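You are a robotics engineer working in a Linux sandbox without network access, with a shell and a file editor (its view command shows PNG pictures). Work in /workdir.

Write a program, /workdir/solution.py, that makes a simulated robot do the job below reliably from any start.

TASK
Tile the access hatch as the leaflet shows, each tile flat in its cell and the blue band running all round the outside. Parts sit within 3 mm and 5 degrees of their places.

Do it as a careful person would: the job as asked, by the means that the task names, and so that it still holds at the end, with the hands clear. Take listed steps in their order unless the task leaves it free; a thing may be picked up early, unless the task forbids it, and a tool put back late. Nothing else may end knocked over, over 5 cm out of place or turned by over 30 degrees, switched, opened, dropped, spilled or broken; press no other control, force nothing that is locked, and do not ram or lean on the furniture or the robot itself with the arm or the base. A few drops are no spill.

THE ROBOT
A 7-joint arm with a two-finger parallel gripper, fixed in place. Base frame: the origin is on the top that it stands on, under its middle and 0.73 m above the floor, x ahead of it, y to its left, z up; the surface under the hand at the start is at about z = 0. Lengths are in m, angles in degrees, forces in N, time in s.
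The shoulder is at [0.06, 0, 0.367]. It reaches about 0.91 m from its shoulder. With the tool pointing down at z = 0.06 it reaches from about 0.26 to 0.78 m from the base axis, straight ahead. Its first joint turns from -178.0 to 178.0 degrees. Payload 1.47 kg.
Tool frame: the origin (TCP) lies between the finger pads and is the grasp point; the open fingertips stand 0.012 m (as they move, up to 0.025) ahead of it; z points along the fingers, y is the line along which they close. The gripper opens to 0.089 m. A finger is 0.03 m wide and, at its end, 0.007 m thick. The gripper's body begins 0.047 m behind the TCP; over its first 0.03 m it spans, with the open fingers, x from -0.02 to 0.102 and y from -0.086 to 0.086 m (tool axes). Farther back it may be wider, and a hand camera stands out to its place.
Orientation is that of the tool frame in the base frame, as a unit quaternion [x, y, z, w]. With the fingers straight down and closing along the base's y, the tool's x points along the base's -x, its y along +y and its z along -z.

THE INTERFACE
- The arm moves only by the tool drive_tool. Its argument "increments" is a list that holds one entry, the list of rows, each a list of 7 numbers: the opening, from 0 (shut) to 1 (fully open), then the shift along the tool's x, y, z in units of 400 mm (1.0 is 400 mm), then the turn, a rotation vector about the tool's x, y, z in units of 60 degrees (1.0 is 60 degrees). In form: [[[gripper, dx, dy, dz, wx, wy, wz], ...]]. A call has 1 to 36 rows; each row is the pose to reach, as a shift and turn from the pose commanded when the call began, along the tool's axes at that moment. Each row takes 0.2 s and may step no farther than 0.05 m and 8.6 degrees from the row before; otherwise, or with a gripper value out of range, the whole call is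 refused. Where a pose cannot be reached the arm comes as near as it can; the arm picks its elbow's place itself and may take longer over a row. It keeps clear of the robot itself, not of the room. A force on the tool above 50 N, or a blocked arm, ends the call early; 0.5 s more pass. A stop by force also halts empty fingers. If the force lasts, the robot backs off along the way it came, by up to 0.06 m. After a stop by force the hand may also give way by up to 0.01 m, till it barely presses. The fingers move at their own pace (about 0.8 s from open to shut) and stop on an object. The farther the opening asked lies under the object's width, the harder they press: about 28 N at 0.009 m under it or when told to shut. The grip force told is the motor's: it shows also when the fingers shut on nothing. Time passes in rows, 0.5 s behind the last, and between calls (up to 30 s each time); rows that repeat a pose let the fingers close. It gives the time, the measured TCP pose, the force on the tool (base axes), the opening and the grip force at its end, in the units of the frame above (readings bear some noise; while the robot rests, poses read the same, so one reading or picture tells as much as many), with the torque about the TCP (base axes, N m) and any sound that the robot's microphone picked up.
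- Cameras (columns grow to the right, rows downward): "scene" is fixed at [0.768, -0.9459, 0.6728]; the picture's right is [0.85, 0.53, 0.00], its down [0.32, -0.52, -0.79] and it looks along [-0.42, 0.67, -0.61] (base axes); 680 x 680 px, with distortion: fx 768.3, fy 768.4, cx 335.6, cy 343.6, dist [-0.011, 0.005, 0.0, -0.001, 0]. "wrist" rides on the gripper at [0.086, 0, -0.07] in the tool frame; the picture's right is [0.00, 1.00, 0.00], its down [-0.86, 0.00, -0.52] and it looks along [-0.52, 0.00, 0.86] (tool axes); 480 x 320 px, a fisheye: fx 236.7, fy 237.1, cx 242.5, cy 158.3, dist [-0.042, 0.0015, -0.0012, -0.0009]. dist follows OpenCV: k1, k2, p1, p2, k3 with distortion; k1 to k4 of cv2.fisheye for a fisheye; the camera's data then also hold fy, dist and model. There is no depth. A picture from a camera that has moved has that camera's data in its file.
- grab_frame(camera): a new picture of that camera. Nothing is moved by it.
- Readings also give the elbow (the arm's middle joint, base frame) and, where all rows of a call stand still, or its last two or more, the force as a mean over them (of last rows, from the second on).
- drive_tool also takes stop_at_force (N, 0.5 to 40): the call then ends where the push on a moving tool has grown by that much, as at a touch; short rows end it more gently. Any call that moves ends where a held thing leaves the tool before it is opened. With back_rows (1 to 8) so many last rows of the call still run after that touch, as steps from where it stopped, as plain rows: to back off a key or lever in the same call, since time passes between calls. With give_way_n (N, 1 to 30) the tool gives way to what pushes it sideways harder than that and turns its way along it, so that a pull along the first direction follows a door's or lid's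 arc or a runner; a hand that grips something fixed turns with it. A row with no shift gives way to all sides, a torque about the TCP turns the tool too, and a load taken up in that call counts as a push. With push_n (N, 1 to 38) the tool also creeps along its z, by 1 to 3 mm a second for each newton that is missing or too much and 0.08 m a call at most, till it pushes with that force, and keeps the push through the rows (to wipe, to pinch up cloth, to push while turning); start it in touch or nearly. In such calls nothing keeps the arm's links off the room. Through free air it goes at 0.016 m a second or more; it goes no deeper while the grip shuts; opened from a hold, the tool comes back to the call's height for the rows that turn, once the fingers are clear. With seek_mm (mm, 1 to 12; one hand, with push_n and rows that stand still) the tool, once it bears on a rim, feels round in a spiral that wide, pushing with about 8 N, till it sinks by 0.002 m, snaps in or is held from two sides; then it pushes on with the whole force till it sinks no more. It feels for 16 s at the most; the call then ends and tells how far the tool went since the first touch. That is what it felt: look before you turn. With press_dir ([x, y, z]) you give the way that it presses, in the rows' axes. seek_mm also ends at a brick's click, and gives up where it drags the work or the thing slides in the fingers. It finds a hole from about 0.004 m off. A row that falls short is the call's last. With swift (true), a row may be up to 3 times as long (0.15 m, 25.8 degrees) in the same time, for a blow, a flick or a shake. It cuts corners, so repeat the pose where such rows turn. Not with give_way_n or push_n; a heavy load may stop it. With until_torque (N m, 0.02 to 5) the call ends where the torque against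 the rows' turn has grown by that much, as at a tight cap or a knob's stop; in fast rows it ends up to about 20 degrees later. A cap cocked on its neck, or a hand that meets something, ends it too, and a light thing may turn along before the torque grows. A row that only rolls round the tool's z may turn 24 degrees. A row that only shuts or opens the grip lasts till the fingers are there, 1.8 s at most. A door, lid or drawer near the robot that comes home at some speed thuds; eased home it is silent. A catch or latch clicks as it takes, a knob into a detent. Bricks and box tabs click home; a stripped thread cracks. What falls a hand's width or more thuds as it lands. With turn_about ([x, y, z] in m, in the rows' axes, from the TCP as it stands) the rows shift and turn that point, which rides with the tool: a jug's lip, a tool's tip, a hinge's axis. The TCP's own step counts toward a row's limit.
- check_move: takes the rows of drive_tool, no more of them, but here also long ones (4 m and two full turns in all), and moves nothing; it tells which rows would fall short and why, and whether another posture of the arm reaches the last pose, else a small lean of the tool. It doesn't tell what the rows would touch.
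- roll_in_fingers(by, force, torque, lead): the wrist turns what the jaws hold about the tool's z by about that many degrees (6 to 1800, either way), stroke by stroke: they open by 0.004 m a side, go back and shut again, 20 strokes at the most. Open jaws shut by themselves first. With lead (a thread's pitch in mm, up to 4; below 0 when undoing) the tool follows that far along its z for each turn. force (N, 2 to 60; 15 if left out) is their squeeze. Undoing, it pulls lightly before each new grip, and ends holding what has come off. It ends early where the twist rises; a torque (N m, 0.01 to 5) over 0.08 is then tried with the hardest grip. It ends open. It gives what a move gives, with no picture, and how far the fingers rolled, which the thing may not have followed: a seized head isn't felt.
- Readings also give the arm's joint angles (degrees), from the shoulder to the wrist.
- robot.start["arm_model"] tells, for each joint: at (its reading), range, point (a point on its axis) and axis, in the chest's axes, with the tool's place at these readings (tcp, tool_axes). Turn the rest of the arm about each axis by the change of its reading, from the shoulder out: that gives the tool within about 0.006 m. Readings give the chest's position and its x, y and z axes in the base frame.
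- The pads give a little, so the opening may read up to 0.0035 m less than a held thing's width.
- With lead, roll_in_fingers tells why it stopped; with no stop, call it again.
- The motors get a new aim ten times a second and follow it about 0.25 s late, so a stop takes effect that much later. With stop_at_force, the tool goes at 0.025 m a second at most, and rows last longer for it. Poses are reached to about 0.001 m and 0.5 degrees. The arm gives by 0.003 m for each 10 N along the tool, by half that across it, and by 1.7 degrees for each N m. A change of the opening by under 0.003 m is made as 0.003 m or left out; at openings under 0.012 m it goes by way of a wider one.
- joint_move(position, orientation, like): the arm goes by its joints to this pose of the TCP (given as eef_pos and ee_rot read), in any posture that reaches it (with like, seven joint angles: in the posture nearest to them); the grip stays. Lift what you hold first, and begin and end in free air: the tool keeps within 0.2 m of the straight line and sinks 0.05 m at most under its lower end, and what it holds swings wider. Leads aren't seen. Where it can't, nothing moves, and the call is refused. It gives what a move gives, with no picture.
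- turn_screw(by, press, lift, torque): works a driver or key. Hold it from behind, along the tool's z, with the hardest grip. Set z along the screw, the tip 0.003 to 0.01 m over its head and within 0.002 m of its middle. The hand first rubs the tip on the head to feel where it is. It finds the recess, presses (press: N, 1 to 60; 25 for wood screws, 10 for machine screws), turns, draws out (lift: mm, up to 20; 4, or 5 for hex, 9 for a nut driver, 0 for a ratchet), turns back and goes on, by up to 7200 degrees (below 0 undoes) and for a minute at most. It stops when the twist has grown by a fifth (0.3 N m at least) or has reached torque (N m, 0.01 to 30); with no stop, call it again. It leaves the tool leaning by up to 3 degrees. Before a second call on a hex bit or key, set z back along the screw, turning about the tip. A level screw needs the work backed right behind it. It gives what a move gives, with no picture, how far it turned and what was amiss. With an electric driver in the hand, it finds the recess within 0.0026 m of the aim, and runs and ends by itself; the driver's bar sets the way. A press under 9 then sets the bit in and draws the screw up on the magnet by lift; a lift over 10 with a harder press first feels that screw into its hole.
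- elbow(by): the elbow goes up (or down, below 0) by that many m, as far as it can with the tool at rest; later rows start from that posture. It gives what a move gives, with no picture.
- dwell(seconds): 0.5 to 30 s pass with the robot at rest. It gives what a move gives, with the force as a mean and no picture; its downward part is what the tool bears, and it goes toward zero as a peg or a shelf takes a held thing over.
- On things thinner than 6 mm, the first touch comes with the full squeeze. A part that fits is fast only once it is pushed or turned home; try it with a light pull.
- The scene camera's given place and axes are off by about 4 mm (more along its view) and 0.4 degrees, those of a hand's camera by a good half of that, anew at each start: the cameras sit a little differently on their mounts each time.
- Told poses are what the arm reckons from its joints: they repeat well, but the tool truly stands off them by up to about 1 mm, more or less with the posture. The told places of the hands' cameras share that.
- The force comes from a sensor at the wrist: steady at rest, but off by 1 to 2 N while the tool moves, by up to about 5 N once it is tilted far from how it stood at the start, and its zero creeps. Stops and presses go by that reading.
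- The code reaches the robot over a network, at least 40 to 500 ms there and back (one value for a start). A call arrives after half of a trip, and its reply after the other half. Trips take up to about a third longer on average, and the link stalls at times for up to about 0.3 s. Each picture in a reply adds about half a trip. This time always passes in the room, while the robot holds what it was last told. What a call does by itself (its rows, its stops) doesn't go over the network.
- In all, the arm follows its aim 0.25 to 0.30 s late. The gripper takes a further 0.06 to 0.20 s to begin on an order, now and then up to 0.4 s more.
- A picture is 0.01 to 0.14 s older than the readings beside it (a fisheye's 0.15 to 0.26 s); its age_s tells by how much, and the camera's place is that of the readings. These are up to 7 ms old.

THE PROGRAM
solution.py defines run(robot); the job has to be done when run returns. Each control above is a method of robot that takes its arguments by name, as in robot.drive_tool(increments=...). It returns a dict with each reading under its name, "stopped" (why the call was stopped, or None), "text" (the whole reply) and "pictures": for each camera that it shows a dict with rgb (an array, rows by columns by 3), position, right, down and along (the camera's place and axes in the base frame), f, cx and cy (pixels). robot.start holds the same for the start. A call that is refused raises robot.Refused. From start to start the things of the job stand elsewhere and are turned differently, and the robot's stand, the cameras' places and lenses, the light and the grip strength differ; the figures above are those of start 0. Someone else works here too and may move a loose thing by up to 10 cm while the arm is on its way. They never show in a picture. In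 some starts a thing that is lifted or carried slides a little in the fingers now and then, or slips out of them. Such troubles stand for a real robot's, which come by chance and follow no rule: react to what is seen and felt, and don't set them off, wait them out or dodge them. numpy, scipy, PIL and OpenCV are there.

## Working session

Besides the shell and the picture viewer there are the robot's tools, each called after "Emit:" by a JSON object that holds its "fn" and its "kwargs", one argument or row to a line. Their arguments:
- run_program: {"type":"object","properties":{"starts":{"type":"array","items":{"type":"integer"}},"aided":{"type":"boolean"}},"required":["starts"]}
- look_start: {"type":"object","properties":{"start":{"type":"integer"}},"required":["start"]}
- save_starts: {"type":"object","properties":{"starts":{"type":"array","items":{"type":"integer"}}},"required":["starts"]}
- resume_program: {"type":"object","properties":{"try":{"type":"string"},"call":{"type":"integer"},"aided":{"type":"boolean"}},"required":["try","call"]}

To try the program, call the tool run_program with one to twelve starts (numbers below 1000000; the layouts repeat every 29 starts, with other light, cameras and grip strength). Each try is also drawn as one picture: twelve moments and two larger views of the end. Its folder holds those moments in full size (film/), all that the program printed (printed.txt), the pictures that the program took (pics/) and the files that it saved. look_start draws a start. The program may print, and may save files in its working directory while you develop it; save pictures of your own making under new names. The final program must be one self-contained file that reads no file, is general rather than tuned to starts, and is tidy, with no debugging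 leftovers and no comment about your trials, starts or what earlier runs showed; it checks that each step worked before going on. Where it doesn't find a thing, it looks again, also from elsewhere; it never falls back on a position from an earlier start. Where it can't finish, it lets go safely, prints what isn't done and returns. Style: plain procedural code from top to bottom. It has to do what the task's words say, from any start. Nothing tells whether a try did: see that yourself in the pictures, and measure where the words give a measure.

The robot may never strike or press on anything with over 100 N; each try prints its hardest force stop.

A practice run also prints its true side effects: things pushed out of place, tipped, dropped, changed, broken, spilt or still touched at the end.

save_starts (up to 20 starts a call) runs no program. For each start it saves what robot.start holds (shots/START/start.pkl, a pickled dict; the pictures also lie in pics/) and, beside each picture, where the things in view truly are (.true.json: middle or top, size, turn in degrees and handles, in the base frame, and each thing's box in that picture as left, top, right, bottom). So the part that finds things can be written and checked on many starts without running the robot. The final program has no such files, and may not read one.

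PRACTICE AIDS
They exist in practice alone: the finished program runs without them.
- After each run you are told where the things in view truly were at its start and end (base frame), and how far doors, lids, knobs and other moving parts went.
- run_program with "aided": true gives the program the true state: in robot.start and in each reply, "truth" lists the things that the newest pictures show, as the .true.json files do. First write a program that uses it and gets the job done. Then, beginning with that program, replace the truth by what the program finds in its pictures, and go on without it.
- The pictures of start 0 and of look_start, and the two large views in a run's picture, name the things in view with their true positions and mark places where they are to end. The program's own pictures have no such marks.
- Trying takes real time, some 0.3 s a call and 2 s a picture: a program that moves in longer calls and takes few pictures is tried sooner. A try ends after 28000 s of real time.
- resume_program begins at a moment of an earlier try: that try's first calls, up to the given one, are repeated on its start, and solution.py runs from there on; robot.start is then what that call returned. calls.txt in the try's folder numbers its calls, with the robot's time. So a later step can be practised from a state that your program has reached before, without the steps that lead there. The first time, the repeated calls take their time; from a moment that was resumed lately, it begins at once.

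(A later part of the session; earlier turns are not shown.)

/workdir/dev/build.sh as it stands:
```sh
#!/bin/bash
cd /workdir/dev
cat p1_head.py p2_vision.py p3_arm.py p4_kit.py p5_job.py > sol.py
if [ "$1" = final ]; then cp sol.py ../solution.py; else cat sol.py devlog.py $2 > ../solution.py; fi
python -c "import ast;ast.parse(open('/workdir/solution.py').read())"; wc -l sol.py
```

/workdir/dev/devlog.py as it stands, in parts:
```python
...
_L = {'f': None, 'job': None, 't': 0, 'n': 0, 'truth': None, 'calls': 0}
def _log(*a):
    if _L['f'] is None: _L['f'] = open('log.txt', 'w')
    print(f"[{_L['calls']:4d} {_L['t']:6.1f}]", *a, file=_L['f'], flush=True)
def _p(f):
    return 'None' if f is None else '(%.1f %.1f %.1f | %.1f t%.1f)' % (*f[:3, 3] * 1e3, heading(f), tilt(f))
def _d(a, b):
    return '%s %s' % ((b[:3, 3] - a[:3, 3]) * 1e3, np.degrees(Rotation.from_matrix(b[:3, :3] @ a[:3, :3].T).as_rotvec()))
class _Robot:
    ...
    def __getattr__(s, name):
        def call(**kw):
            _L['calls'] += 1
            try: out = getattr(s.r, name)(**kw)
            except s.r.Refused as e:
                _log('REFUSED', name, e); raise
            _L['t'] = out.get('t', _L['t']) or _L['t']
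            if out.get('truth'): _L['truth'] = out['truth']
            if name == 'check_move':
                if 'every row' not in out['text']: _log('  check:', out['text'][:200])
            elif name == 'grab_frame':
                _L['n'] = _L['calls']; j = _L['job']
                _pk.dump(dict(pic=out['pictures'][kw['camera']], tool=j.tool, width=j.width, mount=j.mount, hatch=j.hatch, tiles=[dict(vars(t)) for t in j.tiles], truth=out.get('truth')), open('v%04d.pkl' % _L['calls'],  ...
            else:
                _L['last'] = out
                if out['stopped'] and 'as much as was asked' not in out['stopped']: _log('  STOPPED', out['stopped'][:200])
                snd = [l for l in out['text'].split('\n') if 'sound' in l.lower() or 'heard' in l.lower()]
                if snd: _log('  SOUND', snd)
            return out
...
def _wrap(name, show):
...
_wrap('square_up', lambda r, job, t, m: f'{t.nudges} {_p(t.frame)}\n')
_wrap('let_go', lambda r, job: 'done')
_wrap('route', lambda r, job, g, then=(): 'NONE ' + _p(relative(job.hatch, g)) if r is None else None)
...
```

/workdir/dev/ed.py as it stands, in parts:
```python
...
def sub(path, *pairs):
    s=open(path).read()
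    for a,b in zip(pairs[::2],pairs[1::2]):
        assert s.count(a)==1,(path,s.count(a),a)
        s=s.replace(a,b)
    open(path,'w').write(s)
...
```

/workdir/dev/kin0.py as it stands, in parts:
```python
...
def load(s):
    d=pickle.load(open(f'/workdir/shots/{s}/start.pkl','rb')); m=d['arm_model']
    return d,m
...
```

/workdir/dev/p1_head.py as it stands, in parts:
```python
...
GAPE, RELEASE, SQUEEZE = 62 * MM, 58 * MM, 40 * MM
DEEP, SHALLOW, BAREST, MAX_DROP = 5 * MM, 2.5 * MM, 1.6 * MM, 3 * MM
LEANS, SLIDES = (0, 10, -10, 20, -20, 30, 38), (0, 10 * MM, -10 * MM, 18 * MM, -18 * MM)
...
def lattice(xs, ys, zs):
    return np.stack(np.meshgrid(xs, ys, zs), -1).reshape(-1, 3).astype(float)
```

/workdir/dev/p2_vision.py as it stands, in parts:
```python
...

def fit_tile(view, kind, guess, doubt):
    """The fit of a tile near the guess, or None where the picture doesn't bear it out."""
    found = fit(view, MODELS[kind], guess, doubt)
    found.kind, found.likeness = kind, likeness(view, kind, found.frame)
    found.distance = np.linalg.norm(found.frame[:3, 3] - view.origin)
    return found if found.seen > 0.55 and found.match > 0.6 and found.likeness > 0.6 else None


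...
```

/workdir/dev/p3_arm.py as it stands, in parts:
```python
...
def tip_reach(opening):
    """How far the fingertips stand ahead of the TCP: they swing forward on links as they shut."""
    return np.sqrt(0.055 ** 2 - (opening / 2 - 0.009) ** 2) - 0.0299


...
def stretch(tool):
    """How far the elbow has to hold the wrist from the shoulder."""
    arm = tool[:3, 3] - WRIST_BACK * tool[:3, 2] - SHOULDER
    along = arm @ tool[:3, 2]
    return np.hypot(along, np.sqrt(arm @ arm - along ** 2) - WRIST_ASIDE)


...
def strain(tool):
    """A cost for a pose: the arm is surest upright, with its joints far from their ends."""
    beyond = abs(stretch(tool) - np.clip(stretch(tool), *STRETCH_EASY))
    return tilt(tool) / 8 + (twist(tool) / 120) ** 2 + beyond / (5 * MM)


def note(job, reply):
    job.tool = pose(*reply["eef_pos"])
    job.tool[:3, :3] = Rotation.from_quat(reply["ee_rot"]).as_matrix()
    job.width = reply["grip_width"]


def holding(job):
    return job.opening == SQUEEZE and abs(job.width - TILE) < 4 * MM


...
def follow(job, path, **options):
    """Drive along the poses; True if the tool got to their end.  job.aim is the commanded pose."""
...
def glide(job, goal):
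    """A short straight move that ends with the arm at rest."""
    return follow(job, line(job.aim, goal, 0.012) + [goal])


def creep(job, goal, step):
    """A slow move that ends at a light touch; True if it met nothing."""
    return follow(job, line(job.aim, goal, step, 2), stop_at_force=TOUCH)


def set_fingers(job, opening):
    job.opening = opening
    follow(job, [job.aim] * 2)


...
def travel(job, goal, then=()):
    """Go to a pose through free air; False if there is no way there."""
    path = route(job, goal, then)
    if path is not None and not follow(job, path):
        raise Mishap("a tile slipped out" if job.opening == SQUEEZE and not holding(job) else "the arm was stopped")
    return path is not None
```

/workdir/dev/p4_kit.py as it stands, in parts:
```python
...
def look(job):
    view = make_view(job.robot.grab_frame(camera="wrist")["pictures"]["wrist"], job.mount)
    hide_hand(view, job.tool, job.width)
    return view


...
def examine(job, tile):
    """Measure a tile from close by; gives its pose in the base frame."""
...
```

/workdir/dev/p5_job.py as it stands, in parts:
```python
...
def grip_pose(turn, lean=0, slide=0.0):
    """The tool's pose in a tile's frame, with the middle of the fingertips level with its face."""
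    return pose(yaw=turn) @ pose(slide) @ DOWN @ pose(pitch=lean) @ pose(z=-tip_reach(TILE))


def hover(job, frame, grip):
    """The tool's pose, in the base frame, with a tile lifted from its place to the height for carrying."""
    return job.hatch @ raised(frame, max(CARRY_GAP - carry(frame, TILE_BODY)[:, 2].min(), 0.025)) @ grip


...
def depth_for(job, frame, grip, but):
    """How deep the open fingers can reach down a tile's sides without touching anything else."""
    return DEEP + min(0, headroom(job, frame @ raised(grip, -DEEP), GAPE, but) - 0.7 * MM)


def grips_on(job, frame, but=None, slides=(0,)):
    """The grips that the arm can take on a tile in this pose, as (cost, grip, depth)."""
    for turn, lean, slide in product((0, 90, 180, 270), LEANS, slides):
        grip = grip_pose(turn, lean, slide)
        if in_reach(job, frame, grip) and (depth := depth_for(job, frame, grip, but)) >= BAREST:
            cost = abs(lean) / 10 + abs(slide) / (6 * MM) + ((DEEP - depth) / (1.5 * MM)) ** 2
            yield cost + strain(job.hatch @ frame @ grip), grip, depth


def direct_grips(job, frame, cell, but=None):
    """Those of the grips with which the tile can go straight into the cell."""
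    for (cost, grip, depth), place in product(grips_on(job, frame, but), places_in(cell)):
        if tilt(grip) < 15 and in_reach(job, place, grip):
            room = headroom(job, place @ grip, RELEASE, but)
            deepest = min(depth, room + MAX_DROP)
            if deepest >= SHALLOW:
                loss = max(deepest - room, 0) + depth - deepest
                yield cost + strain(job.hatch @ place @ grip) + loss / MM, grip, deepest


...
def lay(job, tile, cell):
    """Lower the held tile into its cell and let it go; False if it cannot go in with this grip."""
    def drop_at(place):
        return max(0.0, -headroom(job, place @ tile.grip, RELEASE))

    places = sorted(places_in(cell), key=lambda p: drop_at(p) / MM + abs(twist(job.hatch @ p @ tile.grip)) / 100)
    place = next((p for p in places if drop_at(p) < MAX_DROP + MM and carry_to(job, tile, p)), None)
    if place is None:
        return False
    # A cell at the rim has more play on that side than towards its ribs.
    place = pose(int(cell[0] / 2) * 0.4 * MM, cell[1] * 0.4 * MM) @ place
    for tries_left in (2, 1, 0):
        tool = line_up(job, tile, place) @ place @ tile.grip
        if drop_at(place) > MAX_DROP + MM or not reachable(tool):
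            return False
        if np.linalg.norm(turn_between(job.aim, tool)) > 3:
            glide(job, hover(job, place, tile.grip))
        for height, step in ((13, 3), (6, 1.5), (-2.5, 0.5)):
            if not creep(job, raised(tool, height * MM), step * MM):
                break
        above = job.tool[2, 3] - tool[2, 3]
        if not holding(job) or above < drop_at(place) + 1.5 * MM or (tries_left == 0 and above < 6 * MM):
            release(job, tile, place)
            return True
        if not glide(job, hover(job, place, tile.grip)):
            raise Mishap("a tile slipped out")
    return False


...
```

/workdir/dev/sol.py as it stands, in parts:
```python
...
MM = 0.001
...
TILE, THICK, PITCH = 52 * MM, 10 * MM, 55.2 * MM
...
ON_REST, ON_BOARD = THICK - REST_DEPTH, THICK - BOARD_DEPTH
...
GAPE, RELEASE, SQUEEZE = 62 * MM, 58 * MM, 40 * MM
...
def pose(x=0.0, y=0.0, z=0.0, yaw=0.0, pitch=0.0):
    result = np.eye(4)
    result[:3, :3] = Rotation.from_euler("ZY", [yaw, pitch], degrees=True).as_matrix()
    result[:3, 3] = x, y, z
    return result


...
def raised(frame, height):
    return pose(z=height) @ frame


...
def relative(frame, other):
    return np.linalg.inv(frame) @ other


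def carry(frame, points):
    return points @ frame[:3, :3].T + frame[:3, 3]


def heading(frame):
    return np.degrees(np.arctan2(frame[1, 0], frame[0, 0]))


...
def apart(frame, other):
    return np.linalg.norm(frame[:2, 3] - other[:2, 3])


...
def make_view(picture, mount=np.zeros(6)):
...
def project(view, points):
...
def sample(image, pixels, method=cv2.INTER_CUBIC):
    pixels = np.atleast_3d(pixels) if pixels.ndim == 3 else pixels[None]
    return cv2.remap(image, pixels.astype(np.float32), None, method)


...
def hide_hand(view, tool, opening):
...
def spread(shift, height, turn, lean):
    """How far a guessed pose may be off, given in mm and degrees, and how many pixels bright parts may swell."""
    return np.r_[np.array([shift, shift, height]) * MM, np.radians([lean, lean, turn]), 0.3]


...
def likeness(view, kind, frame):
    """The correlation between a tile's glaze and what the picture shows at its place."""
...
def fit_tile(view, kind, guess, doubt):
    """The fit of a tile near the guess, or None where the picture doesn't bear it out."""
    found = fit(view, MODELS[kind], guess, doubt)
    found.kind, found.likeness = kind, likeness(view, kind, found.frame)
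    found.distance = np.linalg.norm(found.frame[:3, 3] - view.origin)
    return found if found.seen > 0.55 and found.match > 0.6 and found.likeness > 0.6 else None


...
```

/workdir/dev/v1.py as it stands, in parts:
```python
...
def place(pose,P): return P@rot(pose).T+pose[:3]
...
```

View /workdir/runs/011_start1/film.png

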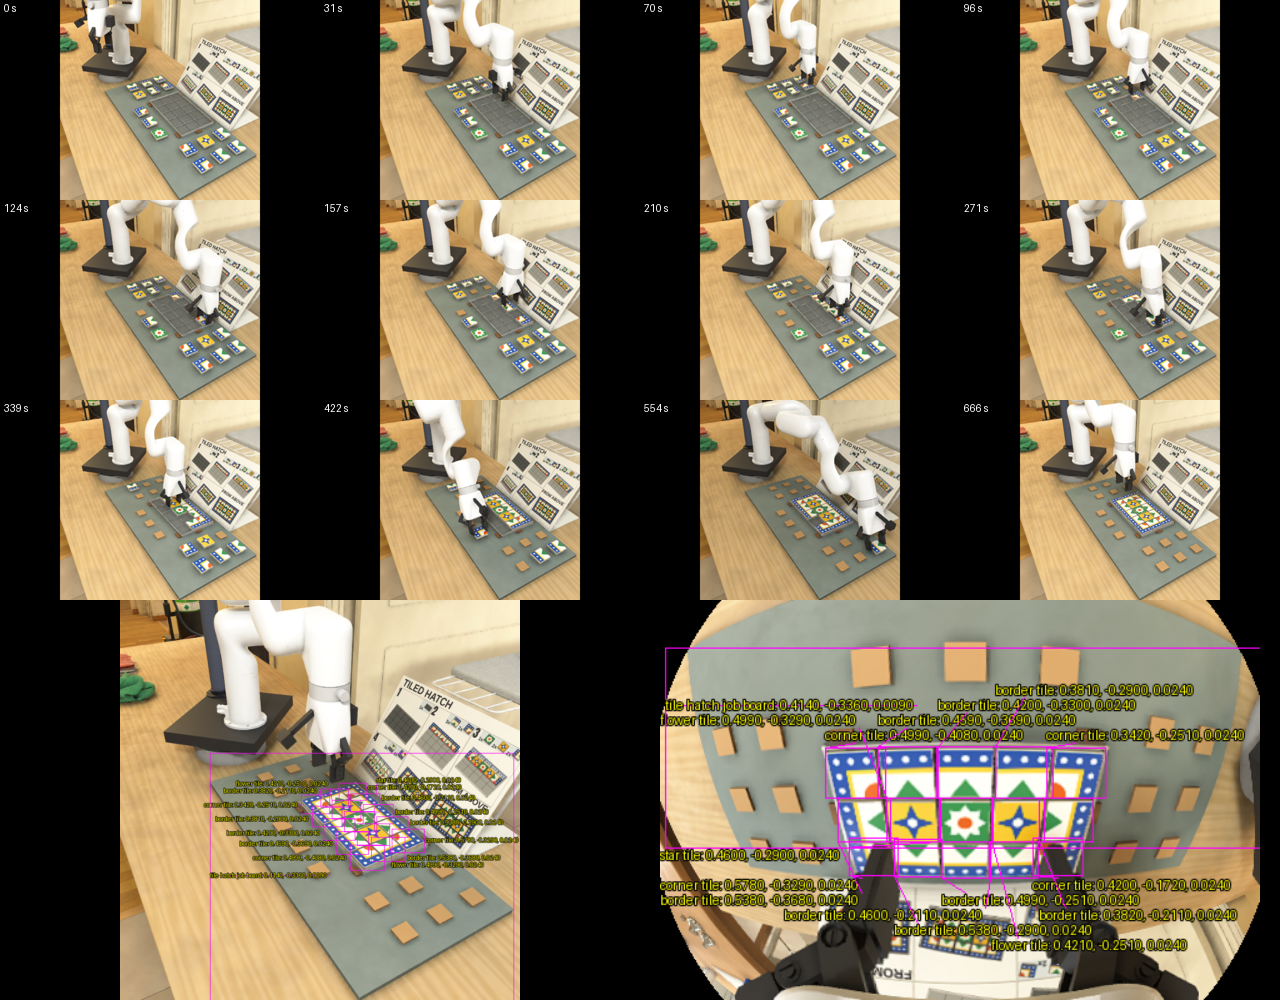

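```bash
cd /workdir; sed -n '/\[ 17[8-9] /p;/\[ 18[0-8] /p;/\[ 19[6-9] /p;/\[ 20[0-5] /p;/\[ 21[3-9] /p;/\[ 22[0-9] /p' runs/011_start6/log.txt | cut -c1-200 | grep -v survey; echo; grep -h " take " runs/011_start2/log.txt | cut -c1-170;  sed -n '/\[ 17[5-9] /p;/\[ 18[0-8] /p' runs/011_start2/log.txt | cut -c1-200; echo; sed -n '/\[ 31[0-9] /p' runs/011_start1/log.txt | cut -c1-200
```

```text
[ 180  327.8] fit_tile    flower match 1.00 like 0.96 seen 1.00 [ 0.01  0.22 -0.43] [-0.02  0.07  0.19] 
[ 180  327.8] fit_kit    match 1.00 marks 6 [ 0.15 -0.24 -0.41] [ 0.11  0.01 -0.03] 
[ 180  327.8] examine flower (-55.5 0.2 0.0 | -179.8 t0.0) exact True off [-0.35  0.19] 
[ 180  327.8] lay True (-1, 0, 'flower', 0) SEATED
[ 183  331.3] fit_tile    flower match 1.00 like 0.93 seen 1.00 [-0.37 -1.17 -0.54] [ 0.06  0.06 -0.08] 
[ 183  331.3] examine flower (215.1 -20.7 -1.0 | 177.9 t0.0) exact True 
[ 185  335.8] creep    True err [-0.25 -0.45  0.55] [ 0.21 -0.09  0.23] F [0.4, 0.0, -0.2] 
[ 186  337.2] take RAISED Mishap('the fingers missed a tile')
[ 188  340.5] let_go done 
[ 197  363.6] fit_tile    flower match 1.00 like 0.95 seen 1.00 [-0.67 -1.59 -0.9 ] [ 0.84 -0.47 -0.05] 
[ 197  363.6] examine flower (216.6 -18.6 -1.0 | -2.8 t0.0) exact True 
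[ 197  363.6] take False flower turn 90 lean 0 slide 0 str 0.599 depth 5.0 w 61.9 F 0.1 q [-41.0, 60.7, 15.9, 67.6, -17.5, 54.2, -65.3] 
[ 200  365.6] fit_tile    flower match 1.00 like 0.94 seen 1.00 [-0.27 -0.26 -0.44] [ 0.7  -0.13 -0.11] 
[ 200  365.6] examine flower (216.6 -18.7 -1.0 | -2.8 t0.0) exact True 
[ 202  370.1] creep    True err [ 0.25 -0.48  0.05] [-0.17  0.43  0.21] F [0.4, 0.1, -0.2] 
[ 203  371.5] take RAISED Mishap('the fingers missed a tile')
[ 205  374.6] let_go done 
[ 214  394.3] fit_tile    flower match 1.00 like 0.91 seen 1.00 [-0.52 -2.55 -1.52] [-0.28 -1.17  0.29] 
[ 214  394.3] examine flower (223.8 -18.4 -1.0 | -1.9 t0.0) exact True 
[ 214  394.3] take False flower turn 0 lean 0 slide 0 str 0.609 depth 5.0 w 61.9 F 0.0 q [-41.2, 63.3, 17.4, 62.8, -18.9, 57.8, 24.5] 
[ 217  396.3] fit_tile    flower match 1.00 like 0.90 seen 1.00 [-0.02  0.21 -0.38] [-0.2  -0.22  0.04] 
[ 217  396.3] examine flower (223.9 -18.2 -1.0 | -1.9 t0.0) exact True 
[ 219  400.8] creep    True err [-0.05  0.37  0.15] [0.14 0.32 0.12] F [0.5, 0.1, 0.0] 
[ 221  404.1] take True flower turn 0 lean 0 slide 0 str 0.604 depth 3.0 w 52.0 F 27.8 q [-42.8, 62.8, 18.9, 65.1, -20.2, 55.1, 24.4] 
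[ 224  406.6] fit_tile    flower match 1.00 like 0.89 seen 1.00 [-0.86 -0.39 -0.56] [0.01 0.03 0.37] 
[ 224  406.6] fit_kit    match 0.97 marks 7 [ 0.08 -0.88 -0.1 ] [ 0.15  0.01 -0.06] 
[ 224  406.6] line_up tips in tile (0.0 1.1 -2.3 | -0.2 t0.3) 
[ 226  411.0] creep    True err [-0.63 -0.15  0.34] [ 0.18 -0.11  0.3 ] F [0.6, 0.3, -0.8] 
[ 227  414.0] creep    False err [-0.33 -0.25  4.74] [ 0.18 -0.11  0.3 ] F [0.6, 0.4, 0.0] 

[  33   67.9] take True corner turn 0 lean 0 slide 0 str 0.282 depth 5.0 w 52.1 F 27.9 q [-56.0, 15.4, 11.1, 152.0, -13.2, 13.2, -78.3] 
[  50   94.9] take True corner turn 90 lean 0 slide 0 str 0.583 depth 5.0 w 52.1 F 28.1 q [-34.4, 56.3, -6.0, 75.2, 6.7, 48.7, 4.8] 
[  67  120.3] take True border turn 0 lean 0 slide 0 str 0.202 depth 5.0 w 52.1 F 27.9 q [-1.8, 6.5, -6.2, 167.7, 5.7, 5.7, 31.3] 
[  84  145.7] take True border turn 180 lean 0 slide 0 str 0.365 depth 5.0 w 52.1 F 28.3 q [-33.0, 24.8, -8.5, 134.9, 10.0, 20.7, -4.2] 
[ 101  181.2] take True border turn 90 lean -10 slide 0 str 0.360 depth 5.0 w 52.1 F 27.6 q [-40.1, 24.7, 18.0, 135.4, -21.5, 21.3, -8.0] 
[ 116  206.6] take True border turn 0 lean 0 slide 0 str 0.203 depth 5.0 w 52.1 F 27.8 q [-28.1, 6.9, 13.7, 167.2, -14.2, 6.2, 45.3] 
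[ 133  232.5] take True border turn 0 lean 0 slide 0 str 0.209 depth 5.0 w 52.1 F 28.4 q [16.4, 7.2, -1.0, 166.5, -0.1, 6.5, 147.8] 
[ 150  261.2] take True border turn 0 lean 0 slide 0 str 0.142 depth 5.0 w 52.1 F 28.3 q [103.6, 20.4, -74.5, 171.5, 81.6, 19.7, -96.0] 
[ 167  289.9] take True border turn 180 lean 0 slide 0 str 0.622 depth 5.0 w 52.1 F 28.3 q [0.3, 81.0, -60.2, 52.3, 63.6, 73.0, -2.6] 
[ 182  315.9] take RAISED Mishap("something is in the fingers' way")
[ 193  337.6] take False star turn 0 lean 0 slide 0 str 0.449 depth 5.0 w 61.9 F 0.1 q [16.4, 69.0, -69.1, 109.9, 75.2, 63.7, -38.5] 
[ 200  347.0] take True star turn 0 lean 0 slide 0 str 0.449 depth 5.0 w 52.1 F 28.0 q [15.4, 69.0, -68.3, 109.6, 75.8, 63.5, -39.2] 
[ 217  375.3] take True flower turn 180 lean 0 slide 0 str 0.165 depth 3.0 w 52.1 F 28.2 q [76.9, 45.4, -77.9, 166.7, 88.8, 43.9, -39.1] 
[ 234  399.1] take True flower turn 180 lean 0 slide 0 str 0.597 depth 3.0 w 52.1 F 28.0 q [0.0, 77.2, -60.6, 64.9, 64.5, 70.3, -9.8] 
[ 247  424.2] take False flower turn 0 lean 0 slide 0 str 0.555 depth 5.0 w 61.9 F 0.0 q [10.2, 74.8, -65.2, 80.8, 71.1, 69.4, -16.1] 
[ 254  433.6] take True flower turn 0 lean 0 slide 0 str 0.558 depth 3.0 w 52.1 F 28.1 q [10.4, 75.8, -65.3, 79.9, 70.4, 69.1, -13.9] 
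[ 271  459.0] take True corner turn 0 lean 0 slide 0 str 0.257 depth 5.0 w 52.1 F 28.5 q [90.0, 58.5, -74.3, 149.3, 85.4, 55.4, 81.1] 
[ 288  488.7] take True corner turn -90 lean 10 slide 0 str 0.625 depth 4.4 w 52.1 F 27.4 q [-13.7, 86.4, -67.2, 49.7, 75.1, 65.8, -17.9] 
[ 305  515.0] take True border turn 180 lean 20 slide 0 str 0.599 depth 5.0 w 52.1 F 27.3 q [1.0, 85.6, -66.0, 62.7, 81.0, 51.7, -18.4] 
[ 320  540.0] take True border turn -90 lean 0 slide 0 str 0.598 depth 5.0 w 52.1 F 28.4 q [0.8, 79.3, -63.7, 64.5, 68.0, 71.7, -102.5] 
[ 337  571.7] take True border turn 180 lean 0 slide 0 str 0.493 depth 5.0 w 52.1 F 28.0 q [24.4, 79.6, -76.0, 98.4, 82.1, 74.4, -25.0] 
[ 352  596.0] take True border turn -90 lean 0 slide 0 str 0.598 depth 5.0 w 52.1 F 27.7 q [2.5, 83.1, -70.2, 64.4, 74.9, 75.3, -103.7] 
[ 369  623.9] take True border turn 90 lean -20 slide 0 str 0.173 depth 5.0 w 52.1 F 28.0 q [79.2, 62.1, -79.6, 166.0, 80.1, 76.6, -33.8] 
[ 384  649.0] take True border turn 180 lean 0 slide 0 str 0.203 depth 3.0 w 52.1 F 28.2 q [89.7, 58.8, -77.6, 159.5, 89.5, 56.6, -110.9] 
[ 401  675.5] take True border turn 180 lean 30 slide 0 str 0.596 depth 5.0 w 52.1 F 27.9 q [12.0, 93.9, -74.4, 63.3, 89.3, 44.4, -5.9] 
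[ 416  698.3] take True border turn 180 lean 0 slide 0 str 0.597 depth 3.0 w 52.1 F 28.4 q [2.6, 83.0, -70.4, 64.6, 74.6, 75.5, -13.4] 
[ 177  308.6] fit_tile    border match 1.00 like 0.97 seen 1.00 [-0.89 -0.03 -0.44] [ 0.25 -0.14 -0.04] 
[ 177  308.6] fit_kit    match 0.95 marks 4 [-0.4   0.2  -0.68] [-0.08 -0.14  0.02] 
[ 177  308.6] examine border (110.6 -0.5 0.0 | -90.0 t0.0) exact True off [ 0.21 -0.49] 
[ 177  308.6] lay True (2, 0, 'border', -90) SEATED
[ 180  311.8] fit_tile    star match 1.00 like 0.90 seen 1.00 [-0.08 -0.11 -0.3 ] [ 0.19  0.1  -0.04] 
[ 180  311.8] examine star (84.9 -159.6 -1.0 | -137.5 t0.0) exact True 
[ 182  315.9] creep    False err [-0.72 -0.68  3.65] [-0.   -0.11 -0.2 ] F [-0.4, 0.0, 0.2] 
[ 182  315.9] take RAISED Mishap("something is in the fingers' way")
[ 184  318.8] let_go done 
[ 187  321.6] fit_kit    match 0.98 marks 7 [-0.88  0.64 -0.36] [-0.11 -0.03 -0.04] 
[ 187  321.6] follow_hatch (494.8 -184.1 28.3 | -45.1 t0.1) 
[ 187  321.6] search_tiles 14 cpu 2.6

[ 312  575.1] fit_tile    border match 1.00 like 0.85 seen 1.00 [ 0.67 -0.08  0.52] [-0.77 -0.08  0.35] 
[ 312  575.1] examine border (85.2 -160.0 -1.0 | -179.8 t0.0) exact True 
[ 314  580.2] creep    True err [ 0.53 -0.03 -0.45] [0.   0.   0.16] F [0.2, -0.2, -0.1] 
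[ 316  583.7] take True border turn 180 lean 0 slide 0 str 0.506 depth 3.0 w 52.0 F 27.8 q [-61.4, 42.9, 9.2, 100.4, -10.2, 37.6, -2.0] 
[ 319  586.3] fit_tile    border match 1.00 like 0.78 seen 1.00 [ 0.27 -1.1   0.68] [-0.03 -0.3   0.07] 
[ 319  586.3] fit_kit    match 1.00 marks 10 [-0.02 -0.63  0.04] [ 0.11  0.05 -0.05] 
[ 319  586.3] line_up tips in tile (0.6 -1.0 -3.9 | -179.9 t0.3) 
[ 319  586.3] lay False (1, -1, 'border', 180) NOT SEATED
```

```bash
cd /workdir; cat > /tmp/d.py <<'E'
import re,glob,numpy as np
np.set_printoptions(precision=2,suppress=True,linewidth=200)
R=[]
for d in sorted(glob.glob('runs/011*')):
    L=open(d+'/log.txt').read().split('\n'); rows=[]
    for i,l in enumerate(L):
        if ' take True' in l:
            j=next((k for k in range(i+1,min(i+5,len(L))) if 'tips in tile' in L[k]),None)
            if j is None: continue
            dep=float(re.search(r'depth ([\d.]+)',l).group(1)); st=float(re.search(r'str ([\d.]+)',l).group(1))
            ez=float(re.search(r'err \[(.*?)\]',L[i-1]).group(1).split()[2])
            dz=float(re.search(r'\[([^\[]*?)\] \[[^\[]*\] *$',L[i-3]).group(1).split()[2])
            got=-float(L[j].split('(')[1].split()[2])
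            rows.append([dep,ez,dz,got,got-dep,got-dep+ez,st])
    r=np.array(rows); R.append(r)
    print(d,len(r),'got-dep',r[:,4].mean().round(2),r[:,4].std().round(2),'with ez',r[:,5].mean().round(2),r[:,5].std().round(2),'dz',r[:,2].mean().round(2),r[:,2].std().round(2),'minus dz',(r[:,5]-r[:,2]).mean().round(2),(r[:,5]-r[:,2]).std().round(2), 'ez',r[:,1].mean().round(2),r[:,1].std().round(2))
r=np.vstack(R)
print(np.corrcoef(r[:,[5,2,6,0]].T))
E
python /tmp/d.py
cat > /tmp/s.py <<'E'
import sys,pickle,glob,json,numpy as np,cv2
sys.path.insert(0,'/workdir/dev')
from sol import *
np.set_printoptions(precision=2,suppress=True,linewidth=200)
def corners(view,frame):
    a=np.radians(np.arange(4)*90+45)
    pts=np.array([[r*np.cos(t+d),r*np.sin(t+d),0] for t in a for r in (.0295,.0315) for d in (-.05,.05)])
    ref=np.array([[.0215*np.cos(t),.0215*np.sin(t),0] for t in np.radians(np.arange(8)*45+22.5)])
    g=np.median(sample(view.image,project(view,carry(frame,ref)))[0],0)
    c=sample(view.image,project(view,carry(frame,pts)))[0]
    return np.median(np.linalg.norm(c-g,axis=1))
for run in sorted(glob.glob('runs/01[01]*')):
    fs=sorted(glob.glob(f'{run}/v*.pkl')); out=[]
    last=pickle.load(open(fs[12],'rb'))
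    for f in fs[:45]:
        d=pickle.load(open(f,'rb'))
        if d['hatch'] is None: continue
        v=make_view(d['pic'],d['mount']); hide_hand(v,d['tool'],d['width'])
        r=fit_tile(v,'star',last['hatch']@pose(.085,-.16,-.001,-2.5),spread(4,4,3,3))
        if r is None or r.match<0.76: continue
        out.append('%.2f:%.2f/%.2f %d/%d'%(r.distance,r.likeness,likeness(v,'star',r.frame@pose(yaw=45)),corners(v,r.frame),corners(v,r.frame@pose(yaw=45))))
    print(run,' | '.join(out[:9]))
E
python /tmp/s.py
```

```text
runs/011_start1 16 got-dep -0.19 0.53 with ez -0.21 0.47 dz -0.16 0.37 minus dz -0.05 0.58 ez -0.02 0.3
runs/011_start2 15 got-dep -0.35 0.42 with ez -0.21 0.52 dz -0.25 0.56 minus dz 0.03 0.49 ez 0.14 0.34
runs/011_start5 15 got-dep -0.62 0.93 with ez -0.4 1.06 dz -0.05 0.35 minus dz -0.34 1.06 ez 0.22 0.45
runs/011_start6 15 got-dep -0.46 0.36 with ez -0.43 0.37 dz -0.25 0.4 minus dz -0.17 0.33 ez 0.03 0.37
[[ 1.    0.28 -0.31  0.09]
 [ 0.28  1.   -0.05 -0.32]
 [-0.31 -0.05  1.   -0.17]
 [ 0.09 -0.32 -0.17  1.  ]]
runs/010_start0 0.43:0.94/0.92 10/55 | 0.21:0.99/0.96 5/68 | 0.19:0.99/0.96 14/67 | 0.27:0.95/0.93 19/54 | 0.27:0.95/0.93 16/48 | 0.11:0.99/0.96 101/73 | 0.16:0.99/0.94 7/78 | 0.17:0.98/0.94 15/69 | 0.14:0.88/0.89 25/57
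runs/010_start1 0.43:0.94/0.93 17/66 | 0.21:0.99/0.95 7/73 | 0.19:0.99/0.95 8/77 | 0.27:0.96/0.93 11/55 | 0.27:0.95/0.92 19/59 | 0.36:0.96/0.93 87/85 | 0.27:0.99/0.95 10/77 | 0.11:0.99/0.95 10/74 | 0.14:0.88/0.86 20/61
runs/010_start2 0.43:0.94/0.93 15/64 | 0.21:0.99/0.95 5/72 | 0.19:0.98/0.94 10/87 | 0.22:0.98/0.95 14/77 | 0.27:0.95/0.92 19/60 | 0.27:0.94/0.92 19/60 | 0.36:0.95/0.92 107/86 | 0.26:0.98/0.93 10/81 | 0.14:0.87/0.88 21/67
runs/011_start1 0.43:0.95/0.93 31/74 | 0.21:0.99/0.95 7/72 | 0.19:0.99/0.95 9/77 | 0.23:0.97/0.95 16/76 | 0.33:0.91/0.90 27/38 | 0.15:0.88/0.89 27/63
runs/011_start2 0.43:0.95/0.93 24/69 | 0.21:0.99/0.95 5/72 | 0.19:0.98/0.94 9/87 | 0.23:0.97/0.95 14/75 | 0.27:0.95/0.91 19/60 | 0.27:0.94/0.91 21/60 | 0.12:0.98/0.95 11/73 | 0.26:0.98/0.94 12/82 | 0.27:0.95/0.93 16/63
runs/011_start5 0.42:0.95/0.92 22/88 | 0.21:0.98/0.93 8/82 | 0.19:0.99/0.93 12/88 | 0.23:0.97/0.90 26/100 | 0.26:0.98/0.91 13/91 | 0.17:0.97/0.90 10/99 | 0.16:0.98/0.93 9/97 | 0.12:0.98/0.92 122/85 | 0.33:0.92/0.85 33/102
runs/011_start6 0.42:0.94/0.93 12/62 | 0.21:0.99/0.96 5/67 | 0.19:0.99/0.95 15/84 | 0.22:0.97/0.95 13/79 | 0.26:0.95/0.93 15/54 | 0.27:0.95/0.93 17/59 | 0.12:0.99/0.96 92/62 | 0.33:0.92/0.90 11/46 | 0.33:0.93/0.91 8/44
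```

```bash
cd /workdir/dev; cat > mkstate.py <<'E'
import sys,pickle,base64
d=pickle.load(open(f'/workdir/runs/{sys.argv[1]}/v{int(sys.argv[2]):04d}.pkl','rb'))
s=base64.b64encode(pickle.dumps({k:d[k] for k in ('mount','hatch','tiles','tool','width')})).decode()
print(f'''
import base64 as _b
_S=_pk.loads(_b.b64decode("{s}"))
def _job(robot):
    job = SimpleNamespace(robot=robot, opening=GAPE if _S['width']>0.055 else SQUEEZE, mount=_S['mount'], hatch=_S['hatch'], tiles=[SimpleNamespace(**t) for t in _S['tiles']], failed=[],
        rests=[pose(u,v,ON_REST) for u,v in [(u,v) for u in (-.3,-.215,.215,.3) for v in (-.105,-.02,.065)]+[(u,-.16) for u in (0,.085,-.085)]])
    job.tool=job.aim=_S['tool']; job.width=_S['width']; _L['job']=job
    return job
''')
E
python mkstate.py 011_start6 183 > /tmp/x.py; cat >> /tmp/x.py <<'E'
def _run(robot):
    job=_job(robot)
    tile=min(job.tiles,key=lambda t:apart(t.frame,pose(.215,-.02)))
    for turn,depth in [(180,4),(180,3.5),(180,3),(180,2.5),(180,2),(90,4),(90,3.5),(90,3),(90,2.5),(180,1.5)]:
        base=pose(*tile.frame[:3,3],heading(tile.frame))
        grip=grip_pose(turn)
        travel(job,hover(job,tile.frame,grip))
        frame=examine(job,tile)
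        tool=frame@raised(grip,-depth*MM)
        glide(job,raised(tool,.012)); creep(job,tool,1.5*MM)
        z0=job.tool[2,3]-tool[2,3]
        set_fingers(job,SQUEEZE)
        s=f'turn {turn} depth {depth} ez {z0*1e3:.2f} after {(job.tool[2,3]-tool[2,3])*1e3:.2f} w {job.width*1e3:.1f} F {_L["last"]["ft_force"]}'
        if holding(job):
            v=look(job); f=fit_tile(v,tile.kind,frame,spread(2,2,2,2))
            s+=' seen '+_p(relative(f.frame,job.tool)@pose(z=tip_reach(TILE)))
            glide(job,raised(tool,.015)); s+=f' lifted {holding(job)}'
            v=look(job); f=fit_tile(v,tile.kind,raised(frame,.015),spread(2,2,2,2))
            if f: s+=' seen '+_p(relative(f.frame,job.tool)@pose(z=tip_reach(TILE)))
            glide(job,raised(tool,.003)); creep(job,raised(tool,-.002),.7*MM)
        print(s)
        set_fingers(job,GAPE); glide(job,raised(tool,.03))
E
./build.sh dev /tmp/x.py
```

```text
1136 sol.py
```

Emit:
{"fn": "resume_program", "kwargs": {
  "try": "011_start6",
  "call": 183
}}

```text
start 6: the program ran to its end; ended at 479 s after 105 calls; force stops 0; side effects: none; picture: runs/012_start6/film.png
truly, at the start (base frame, m): corner tile middle [0.389, 0.014, 0.023], turned -135.0 degrees; corner tile middle [0.322, -0.237, 0.023], turned 46.0 degrees; corner tile middle [0.573, -0.41, 0.023], turned -137.0 degrees; corner tile middle [0.633, -0.47, 0.023], turned 47.0 degrees; border tile middle [0.329, -0.046, 0.023], turned -45.0 degrees; border tile middle [0.693, -0.29, 0.023], turned 137.0 degrees; border tile middle [0.329, 0.074, 0.023], turned -132.0 degrees; border tile middle [0.753, -0.35, 0.023], turned 133.0 degrees; border tile middle [0.269, 0.014, 0.023], turned 45.0 degrees; border tile middle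 [0.382, -0.297, 0.023], turned 134.0 degrees; border tile middle [0.209, -0.046, 0.023], turned -137.0 degrees; border tile middle [0.693, -0.41, 0.023], turned 137.0 degrees; flower tile middle [0.633, -0.35, 0.023], turned -137.0 degrees; flower tile middle [0.269, -0.106, 0.023], turned -135.0 degrees; star tile middle [0.442, -0.357, 0.023], turned 132.0 degrees; leaflet middle [0.648, -0.031, 0.133], turned -45.0 degrees
truly, at the end (base frame, m): corner tile middle [0.389, 0.014, 0.023], turned -135.0 degrees; corner tile middle [0.455, -0.066, 0.024], turned -44.0 degrees; corner tile middle [0.613, -0.223, 0.024], turned -135.0 degrees; corner tile middle [0.633, -0.47, 0.023], turned 47.0 degrees; border tile middle [0.534, -0.145, 0.024], turned -45.0 degrees; border tile middle [0.573, -0.263, 0.024], turned -135.0 degrees; border tile middle [0.573, -0.183, 0.024], turned -45.0 degrees; border tile middle [0.753, -0.35, 0.023], turned 133.0 degrees; border tile middle [0.417, -0.106, 0.024], turned 45.0 degrees; border tile middle [0.495, -0.105, 0.024], turned -45.0 degrees; border tile middle [0.209, -0.046, 0.023], turned -137.0 degrees; border tile middle [0.693, -0.41, 0.023], turned 137.0 degrees; flower tile middle [0.636, -0.358, 0.023], turned -134.0 degrees; flower tile middle [0.456, -0.145, 0.024], turned -135.0 degrees; star tile middle [0.496, -0.184, 0.024], turned -135.0 degrees; hatch panel middle [0.495, -0.184, 0.019], turned -45.0 degrees
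turn 180 depth 4 ez 0.75 after 1.05 w 52.0 F [0.1, 0.0, 0.3] seen (-0.7 -0.8 -2.5 | 179.6 t0.8) lifted True seen (-0.7 -1.2 -2.9 | 179.6 t0.6)
turn 180 depth 3.5 ez -0.45 after -0.25 w 52.0 F [0.3, 0.4, 0.2] seen (-0.2 -0.7 -3.2 | 179.4 t0.5) lifted True seen (-0.4 -0.9 -3.3 | 179.4 t0.5)
turn 180 depth 3 ez 0.15 after 0.35 w 52.0 F [0.4, 0.3, 0.3] seen (-0.1 -1.1 -2.0 | 179.5 t0.6) lifted True seen (-0.1 -0.7 -2.4 | 179.5 t0.5)
turn 180 depth 2.5 ez -0.45 after -0.25 w 52.0 F [0.8, 0.6, 0.3] seen (0.1 -0.8 -2.1 | 179.6 t0.2) lifted True seen (0.1 -0.9 -2.1 | 179.6 t0.3)
turn 180 depth 2 ez -0.45 after 3.35 w 40.4 F [1.2, -0.1, 4.2]
turn 90 depth 4 ez -0.75 after -0.55 w 52.0 F [0.3, 0.5, 0.4] seen (-0.0 -0.0 -4.1 | 89.9 t0.6) lifted True seen (-0.1 0.1 -3.8 | 89.9 t0.7)
turn 90 depth 3.5 ez 0.55 after 3.95 w 40.4 F [0.4, 1.0, 6.1]
turn 90 depth 3 ez 0.65 after 4.15 w 40.4 F [1.1, 0.0, 4.9]
turn 90 depth 2.5 ez 0.65 after 3.75 w 40.0 F [1.1, 0.2, 4.2]
turn 180 depth 1.5 ez 0.05 after 3.15 w 40.0 F [1.3, 0.2, 3.2]
```

```bash
cd /workdir; for d in runs/011_start5 runs/011_start2 runs/010_start2; do echo $d; grep -E " take True|tips in tile|STOPPED" $d/log.txt | sed -E 's/.*take True ([a-z]+).* depth ([0-9.]+).*/\n\1 \2/; s/.*tips in tile(.*)/\1/; s/.*STOPPED.*/SLIP/' | tr '\n' ' ' | sed -E 's/ (border|corner|flower|star)/\n\1/g' | cut -c1-70 | paste - - - ; done
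```

```text
runs/011_start5
	corner 5.0  (0.2 0.4 -5.2 | 0.2 t0.2)  	corner 5.0  (-0.1 0.6 -4.5 | 0.2 t0.2)  
border 5.0  (-0.4 0.6 -5.6 | 0.2 t0.3)  	border 5.0  (-0.5 0.7 -5.3 | 0.4 t0.5)  	border 3.0 SLIP 
border 5.0 	border 5.0  (0.5 0.5 -4.9 | 0.4 t0.6)  	border 4.4  (0.1 -0.6 -2.4 | -179.6 t13.6)  
border 4.4  (-1.2 0.7 -4.4 | 0.2 t10.3)  	star 5.0  (-0.9 0.2 -1.8 | -179.9 t0.4)  	flower 3.0  (-1.0 -0.5 -1.9 | -179.9 t0.3)  
flower 3.0  (-1.0 -0.5 -2.3 | -179.9 t0.1)  SLIP 	corner 5.0  (1.3 -0.5 -4.2 | -180.0 t0.2)  	corner 5.0 
corner 5.0  (-0.1 -1.0 -4.4 | -89.9 t0.2)  	border 5.0  (-0.8 0.5 -4.1 | 90.2 t10.2)  	border 5.0 
border 3.0  (-0.7 -0.6 -3.0 | -179.7 t0.5)  	border 5.0 	border 3.0  (-0.7 -0.6 -2.5 | -179.6 t0.5)  
runs/011_start2
	corner 5.0  (-0.8 0.3 -4.4 | -0.0 t0.3)  	corner 5.0  (0.0 0.3 -4.5 | 90.1 t0.1)  
border 5.0  (0.6 0.5 -4.1 | 0.3 t0.4)  	border 5.0 SLIP 	border 5.0 
border 5.0  (0.1 0.4 -4.4 | 0.3 t0.2)  	border 5.0  (-0.2 0.5 -5.4 | 0.3 t0.6)  	border 5.0  (-0.2 0.8 -4.7 | 0.4 t0.5)  
border 5.0  (-1.2 -0.6 -4.8 | -179.8 t0.3)  	star 5.0  (2.2 0.8 -4.4 | -0.1 t0.6)  	flower 3.0  (-0.7 -0.6 -3.0 | 179.9 t0.4)  
flower 3.0 SLIP 	flower 3.0  (0.6 0.5 -1.9 | 0.1 t1.3)  	corner 5.0  (1.2 0.7 -4.4 | 0.1 t0.3)  
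corner 4.4  (0.3 -1.6 -4.9 | -90.0 t10.1)  	border 5.0 	border 5.0 SLIP 
border 5.0 	border 5.0  (0.7 -0.2 -4.8 | -89.7 t0.4)  	border 5.0 
border 3.0  (0.2 -0.1 -2.6 | -179.7 t0.4)  	border 5.0 	border 3.0  (-0.2 -0.3 -2.8 | -179.7 t0.6)  
runs/010_start2
	corner 5.0  (-0.5 0.5 -4.5 | 0.2 t0.6)  	corner 5.0  (-0.9 -0.0 -4.6 | 90.2 t0.4)  
border 5.0  (-0.3 0.6 -4.8 | 0.2 t0.8)  SLIP 	border 5.0  (-1.6 0.5 -4.5 | 0.2 t0.3)  	border 5.0 SLIP 
border 5.0 	border 5.0  (-0.2 0.7 -5.0 | 0.3 t0.3)  	border 5.0  (-1.1 0.5 -5.8 | -179.8 t0.3)  SLIP 
star 5.0 	border 3.0 SLIP 	border 5.0 
border 5.0  (0.5 -0.9 -4.5 | -179.9 t0.3)  	star 5.0  (1.6 0.7 -4.5 | 0.1 t0.1)  	flower 3.0  (-0.5 -0.8 -2.3 | -179.7 t0.3)  
flower 3.0 SLIP 	flower 5.0 	border 4.4  (-0.7 -0.9 -4.6 | -179.8 t9.7)   (-0.8 -0.9 -4.6 | -179.8 
border 5.0  (-0.4 -0.8 -4.2 | -179.7 t0.4)   (-0.8 -0.8 -4.4 | -179.7 	border 5.0  (-1.2 -0.8 -4.9 | -179.8 t0.4)   (-1.3 -0.9 -5.1 | -179.7 	border 5.0  (-1.1 -0.7 -5.2 | -179.6 t0.5)   (-1.0 -1.0 -5.3 | -179.6 
border 5.0  (-0.2 -0.8 -4.6 | -179.7 t0.4)   (-0.0 -1.1 -4.5 | -179.7 	border 5.0  (-0.6 -1.0 -4.7 | -179.8 t0.5)   (-0.8 -0.7 -4.6 | -179.8 	border 5.0  (-1.7 -1.0 -5.2 | -179.5 t0.3)   (-2.0 -0.9 -5.7 | -179.7 
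border 5.0  (-1.7 -0.8 -2.0 | -179.8 t1.2)   (-1.8 -0.7 -1.7 | -179.7 	border 5.0  (-1.4 -1.0 -5.1 | -179.7 t0.3)   (-1.6 -0.9 -5.1 | -179.7 	border 5.0 SLIP 
border 5.0 	flower 3.0  (0.3 0.8 -2.4 | -0.0 t0.3)  	corner 5.0  (0.9 1.1 -5.3 | 0.1 t0.6)  
corner 4.4  (1.0 -1.0 -2.8 | -90.0 t10.1)  	border 5.0  (0.2 0.4 -4.6 | 90.4 t0.2)  	border 5.0 
border 3.0 SLIP 	border 5.0 	border 3.0  (-0.3 -0.8 -3.2 | -179.6 t0.2)  
```

```bash
cd /workdir/dev; cat > /tmp/e.py <<'E'
import sys; sys.path.insert(0,'/workdir/dev')
from ed import *
sub('p1_head.py','DEEP, SHALLOW, BAREST, MAX_DROP = 5 * MM, 2.5 * MM, 1.6 * MM, 3 * MM',
'DEEP, SHALLOW, BAREST = 9 * MM, 4.2 * MM, 2.8 * MM\nDROP, MAX_DROP = 2 * MM, 4.3 * MM')
sub('p2_vision.py','''def fit_tile(''','''def green_corners(view, frame):
    places = np.array([-23, -21, 21, 23]) * MM
    red, green, blue = sample(view.image, project(view, carry(frame, lattice(places, places, [0]))))[0].T
    return np.mean(np.maximum(green - np.maximum(red, blue), 0))


def fit_tile(''',
'''    found.kind, found.likeness =''','''    # The star's rays look the same after an eighth of a turn; only the tile's corners tell.
    if kind == "star" and green_corners(view, found.frame @ pose(yaw=45)) > green_corners(view, found.frame) + 4:
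        found.frame = found.frame @ pose(yaw=45)
    found.kind, found.likeness =''')
sub('p3_arm.py','''    job.width = reply["grip_width"]''','''    job.width, job.joints = reply["grip_width"], reply["joint angles"]''',
'''    return path is not None
''','''    if path is not None and abs(job.joints[2]) > 40 and stretch(job.tool) > 0.25:
        job.robot.elbow(by=0.3)
        follow(job, [goal] * 2)
    return path is not None
''')
sub('p5_job.py','GAPE, but) - 0.7 * MM)','GAPE, but))',
'''abs(slide) / (6 * MM) + ((DEEP - depth) / (1.5 * MM)) ** 2''','''abs(slide) / (6 * MM) + shallowness(depth)''',
'''def grips_on(''','''def shallowness(depth):
    return ((DEEP - depth) / (3 * MM)) ** 3


def grips_on(''',
'''            deepest = min(depth, room + MAX_DROP)
            if deepest >= SHALLOW:
                loss = max(deepest - room, 0) + depth - deepest
                yield cost + strain(job.hatch @ place @ grip) + loss / MM, grip, deepest''',
'''            deepest = min(depth, max(room + DROP, SHALLOW))
            if deepest >= SHALLOW and deepest - room < MAX_DROP:
                yield cost + strain(job.hatch @ place @ grip) + shallowness(min(room + DROP, depth)) / 3, grip, deepest''',
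'''if drop_at(p) < MAX_DROP + MM and''','''if drop_at(p) < MAX_DROP + 1.5 * MM and''',
'''if drop_at(place) > MAX_DROP + MM or''','''if drop_at(place) > MAX_DROP + 1.5 * MM or''',
'''above < drop_at(place) + 1.5 * MM or''','''above < drop_at(place) + 1.2 * MM or''')
sub('devlog.py',"_wrap('let_go'","_wrap('travel', lambda r, job, g, then=(): f'j3 {job.joints[2]} err ' + _d(g, job.tool) if r and abs(job.joints[2]) > 35 else None)\n_wrap('let_go'",
"                _L['last'] = out\n","                _L['last'] = out\n                if name == 'elbow': _log('  ELBOW', out['joint angles'], out['text'][:150].replace('\\n', ' '))\n")
E
python /tmp/e.py
cat > inj1.py <<'E'
_rng=np.random.default_rng(5)
_lu=line_up
def line_up(job,tile,place):
    h=_lu(job,tile,place)
    if not hasattr(tile,'inj'):
        a=_rng.uniform(0,2*np.pi); r=_rng.choice([1.5,2,2.5,3.5,5,7])*MM
        tile.inj=pose(r*np.cos(a),r*np.sin(a),0,_rng.choice([0,0,3,-5]))
        _log('INJECT',_p(tile.inj))
    return h@place@tile.inj@np.linalg.inv(place)
E
./build.sh dev inj1.py; cd ..; python dev/mc.py 400
```

```text
1152 sol.py
A ['4:20/0.170', '12:20/0.192', '16:0/0.175', '17:0/0.163', '18:0/0.185', '18:0/0.229', '20:0/0.581', '19:0/0.590', '10:0/0.609', '4:10/0.623', '4:20/0.594', '2:20/0.612', '21:0/0.369', '21:0/0.453', '21:0/0.287']
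B ['8:10/0.172', '10:10/0.178', '16:0/0.174', '21:0/0.210', '21:0/0.215', '14:0/0.242', '13:10/0.588', '14:10/0.590', '7:10/0.603', '3:30/0.605', '3:30/0.607', '1:30/0.619', '21:0/0.425', '21:0/0.508', '21:0/0.342']
C ['5:20/0.180', '16:10/0.182', '16:0/0.214', '17:0/0.173', '28:0/0.209', '18:0/0.263', '20:0/0.585', '17:0/0.599', '9:10/0.584', '4:20/0.589', '4:20/0.603', '2:30/0.599', '21:0/0.369', '21:0/0.452', '21:0/0.286']
D ['19:0/0.202', '21:0/0.283', '15:0/0.366', '21:0/0.220', '21:0/0.298', '13:0/0.378', '21:0/0.526', '22:0/0.568', '10:0/0.617', '15:0/0.602', '13:10/0.602', '6:20/0.620', '28:0/0.315', '21:0/0.387', '28:0/0.249']
0 of 400 without slides 5 33.91174125671387
```

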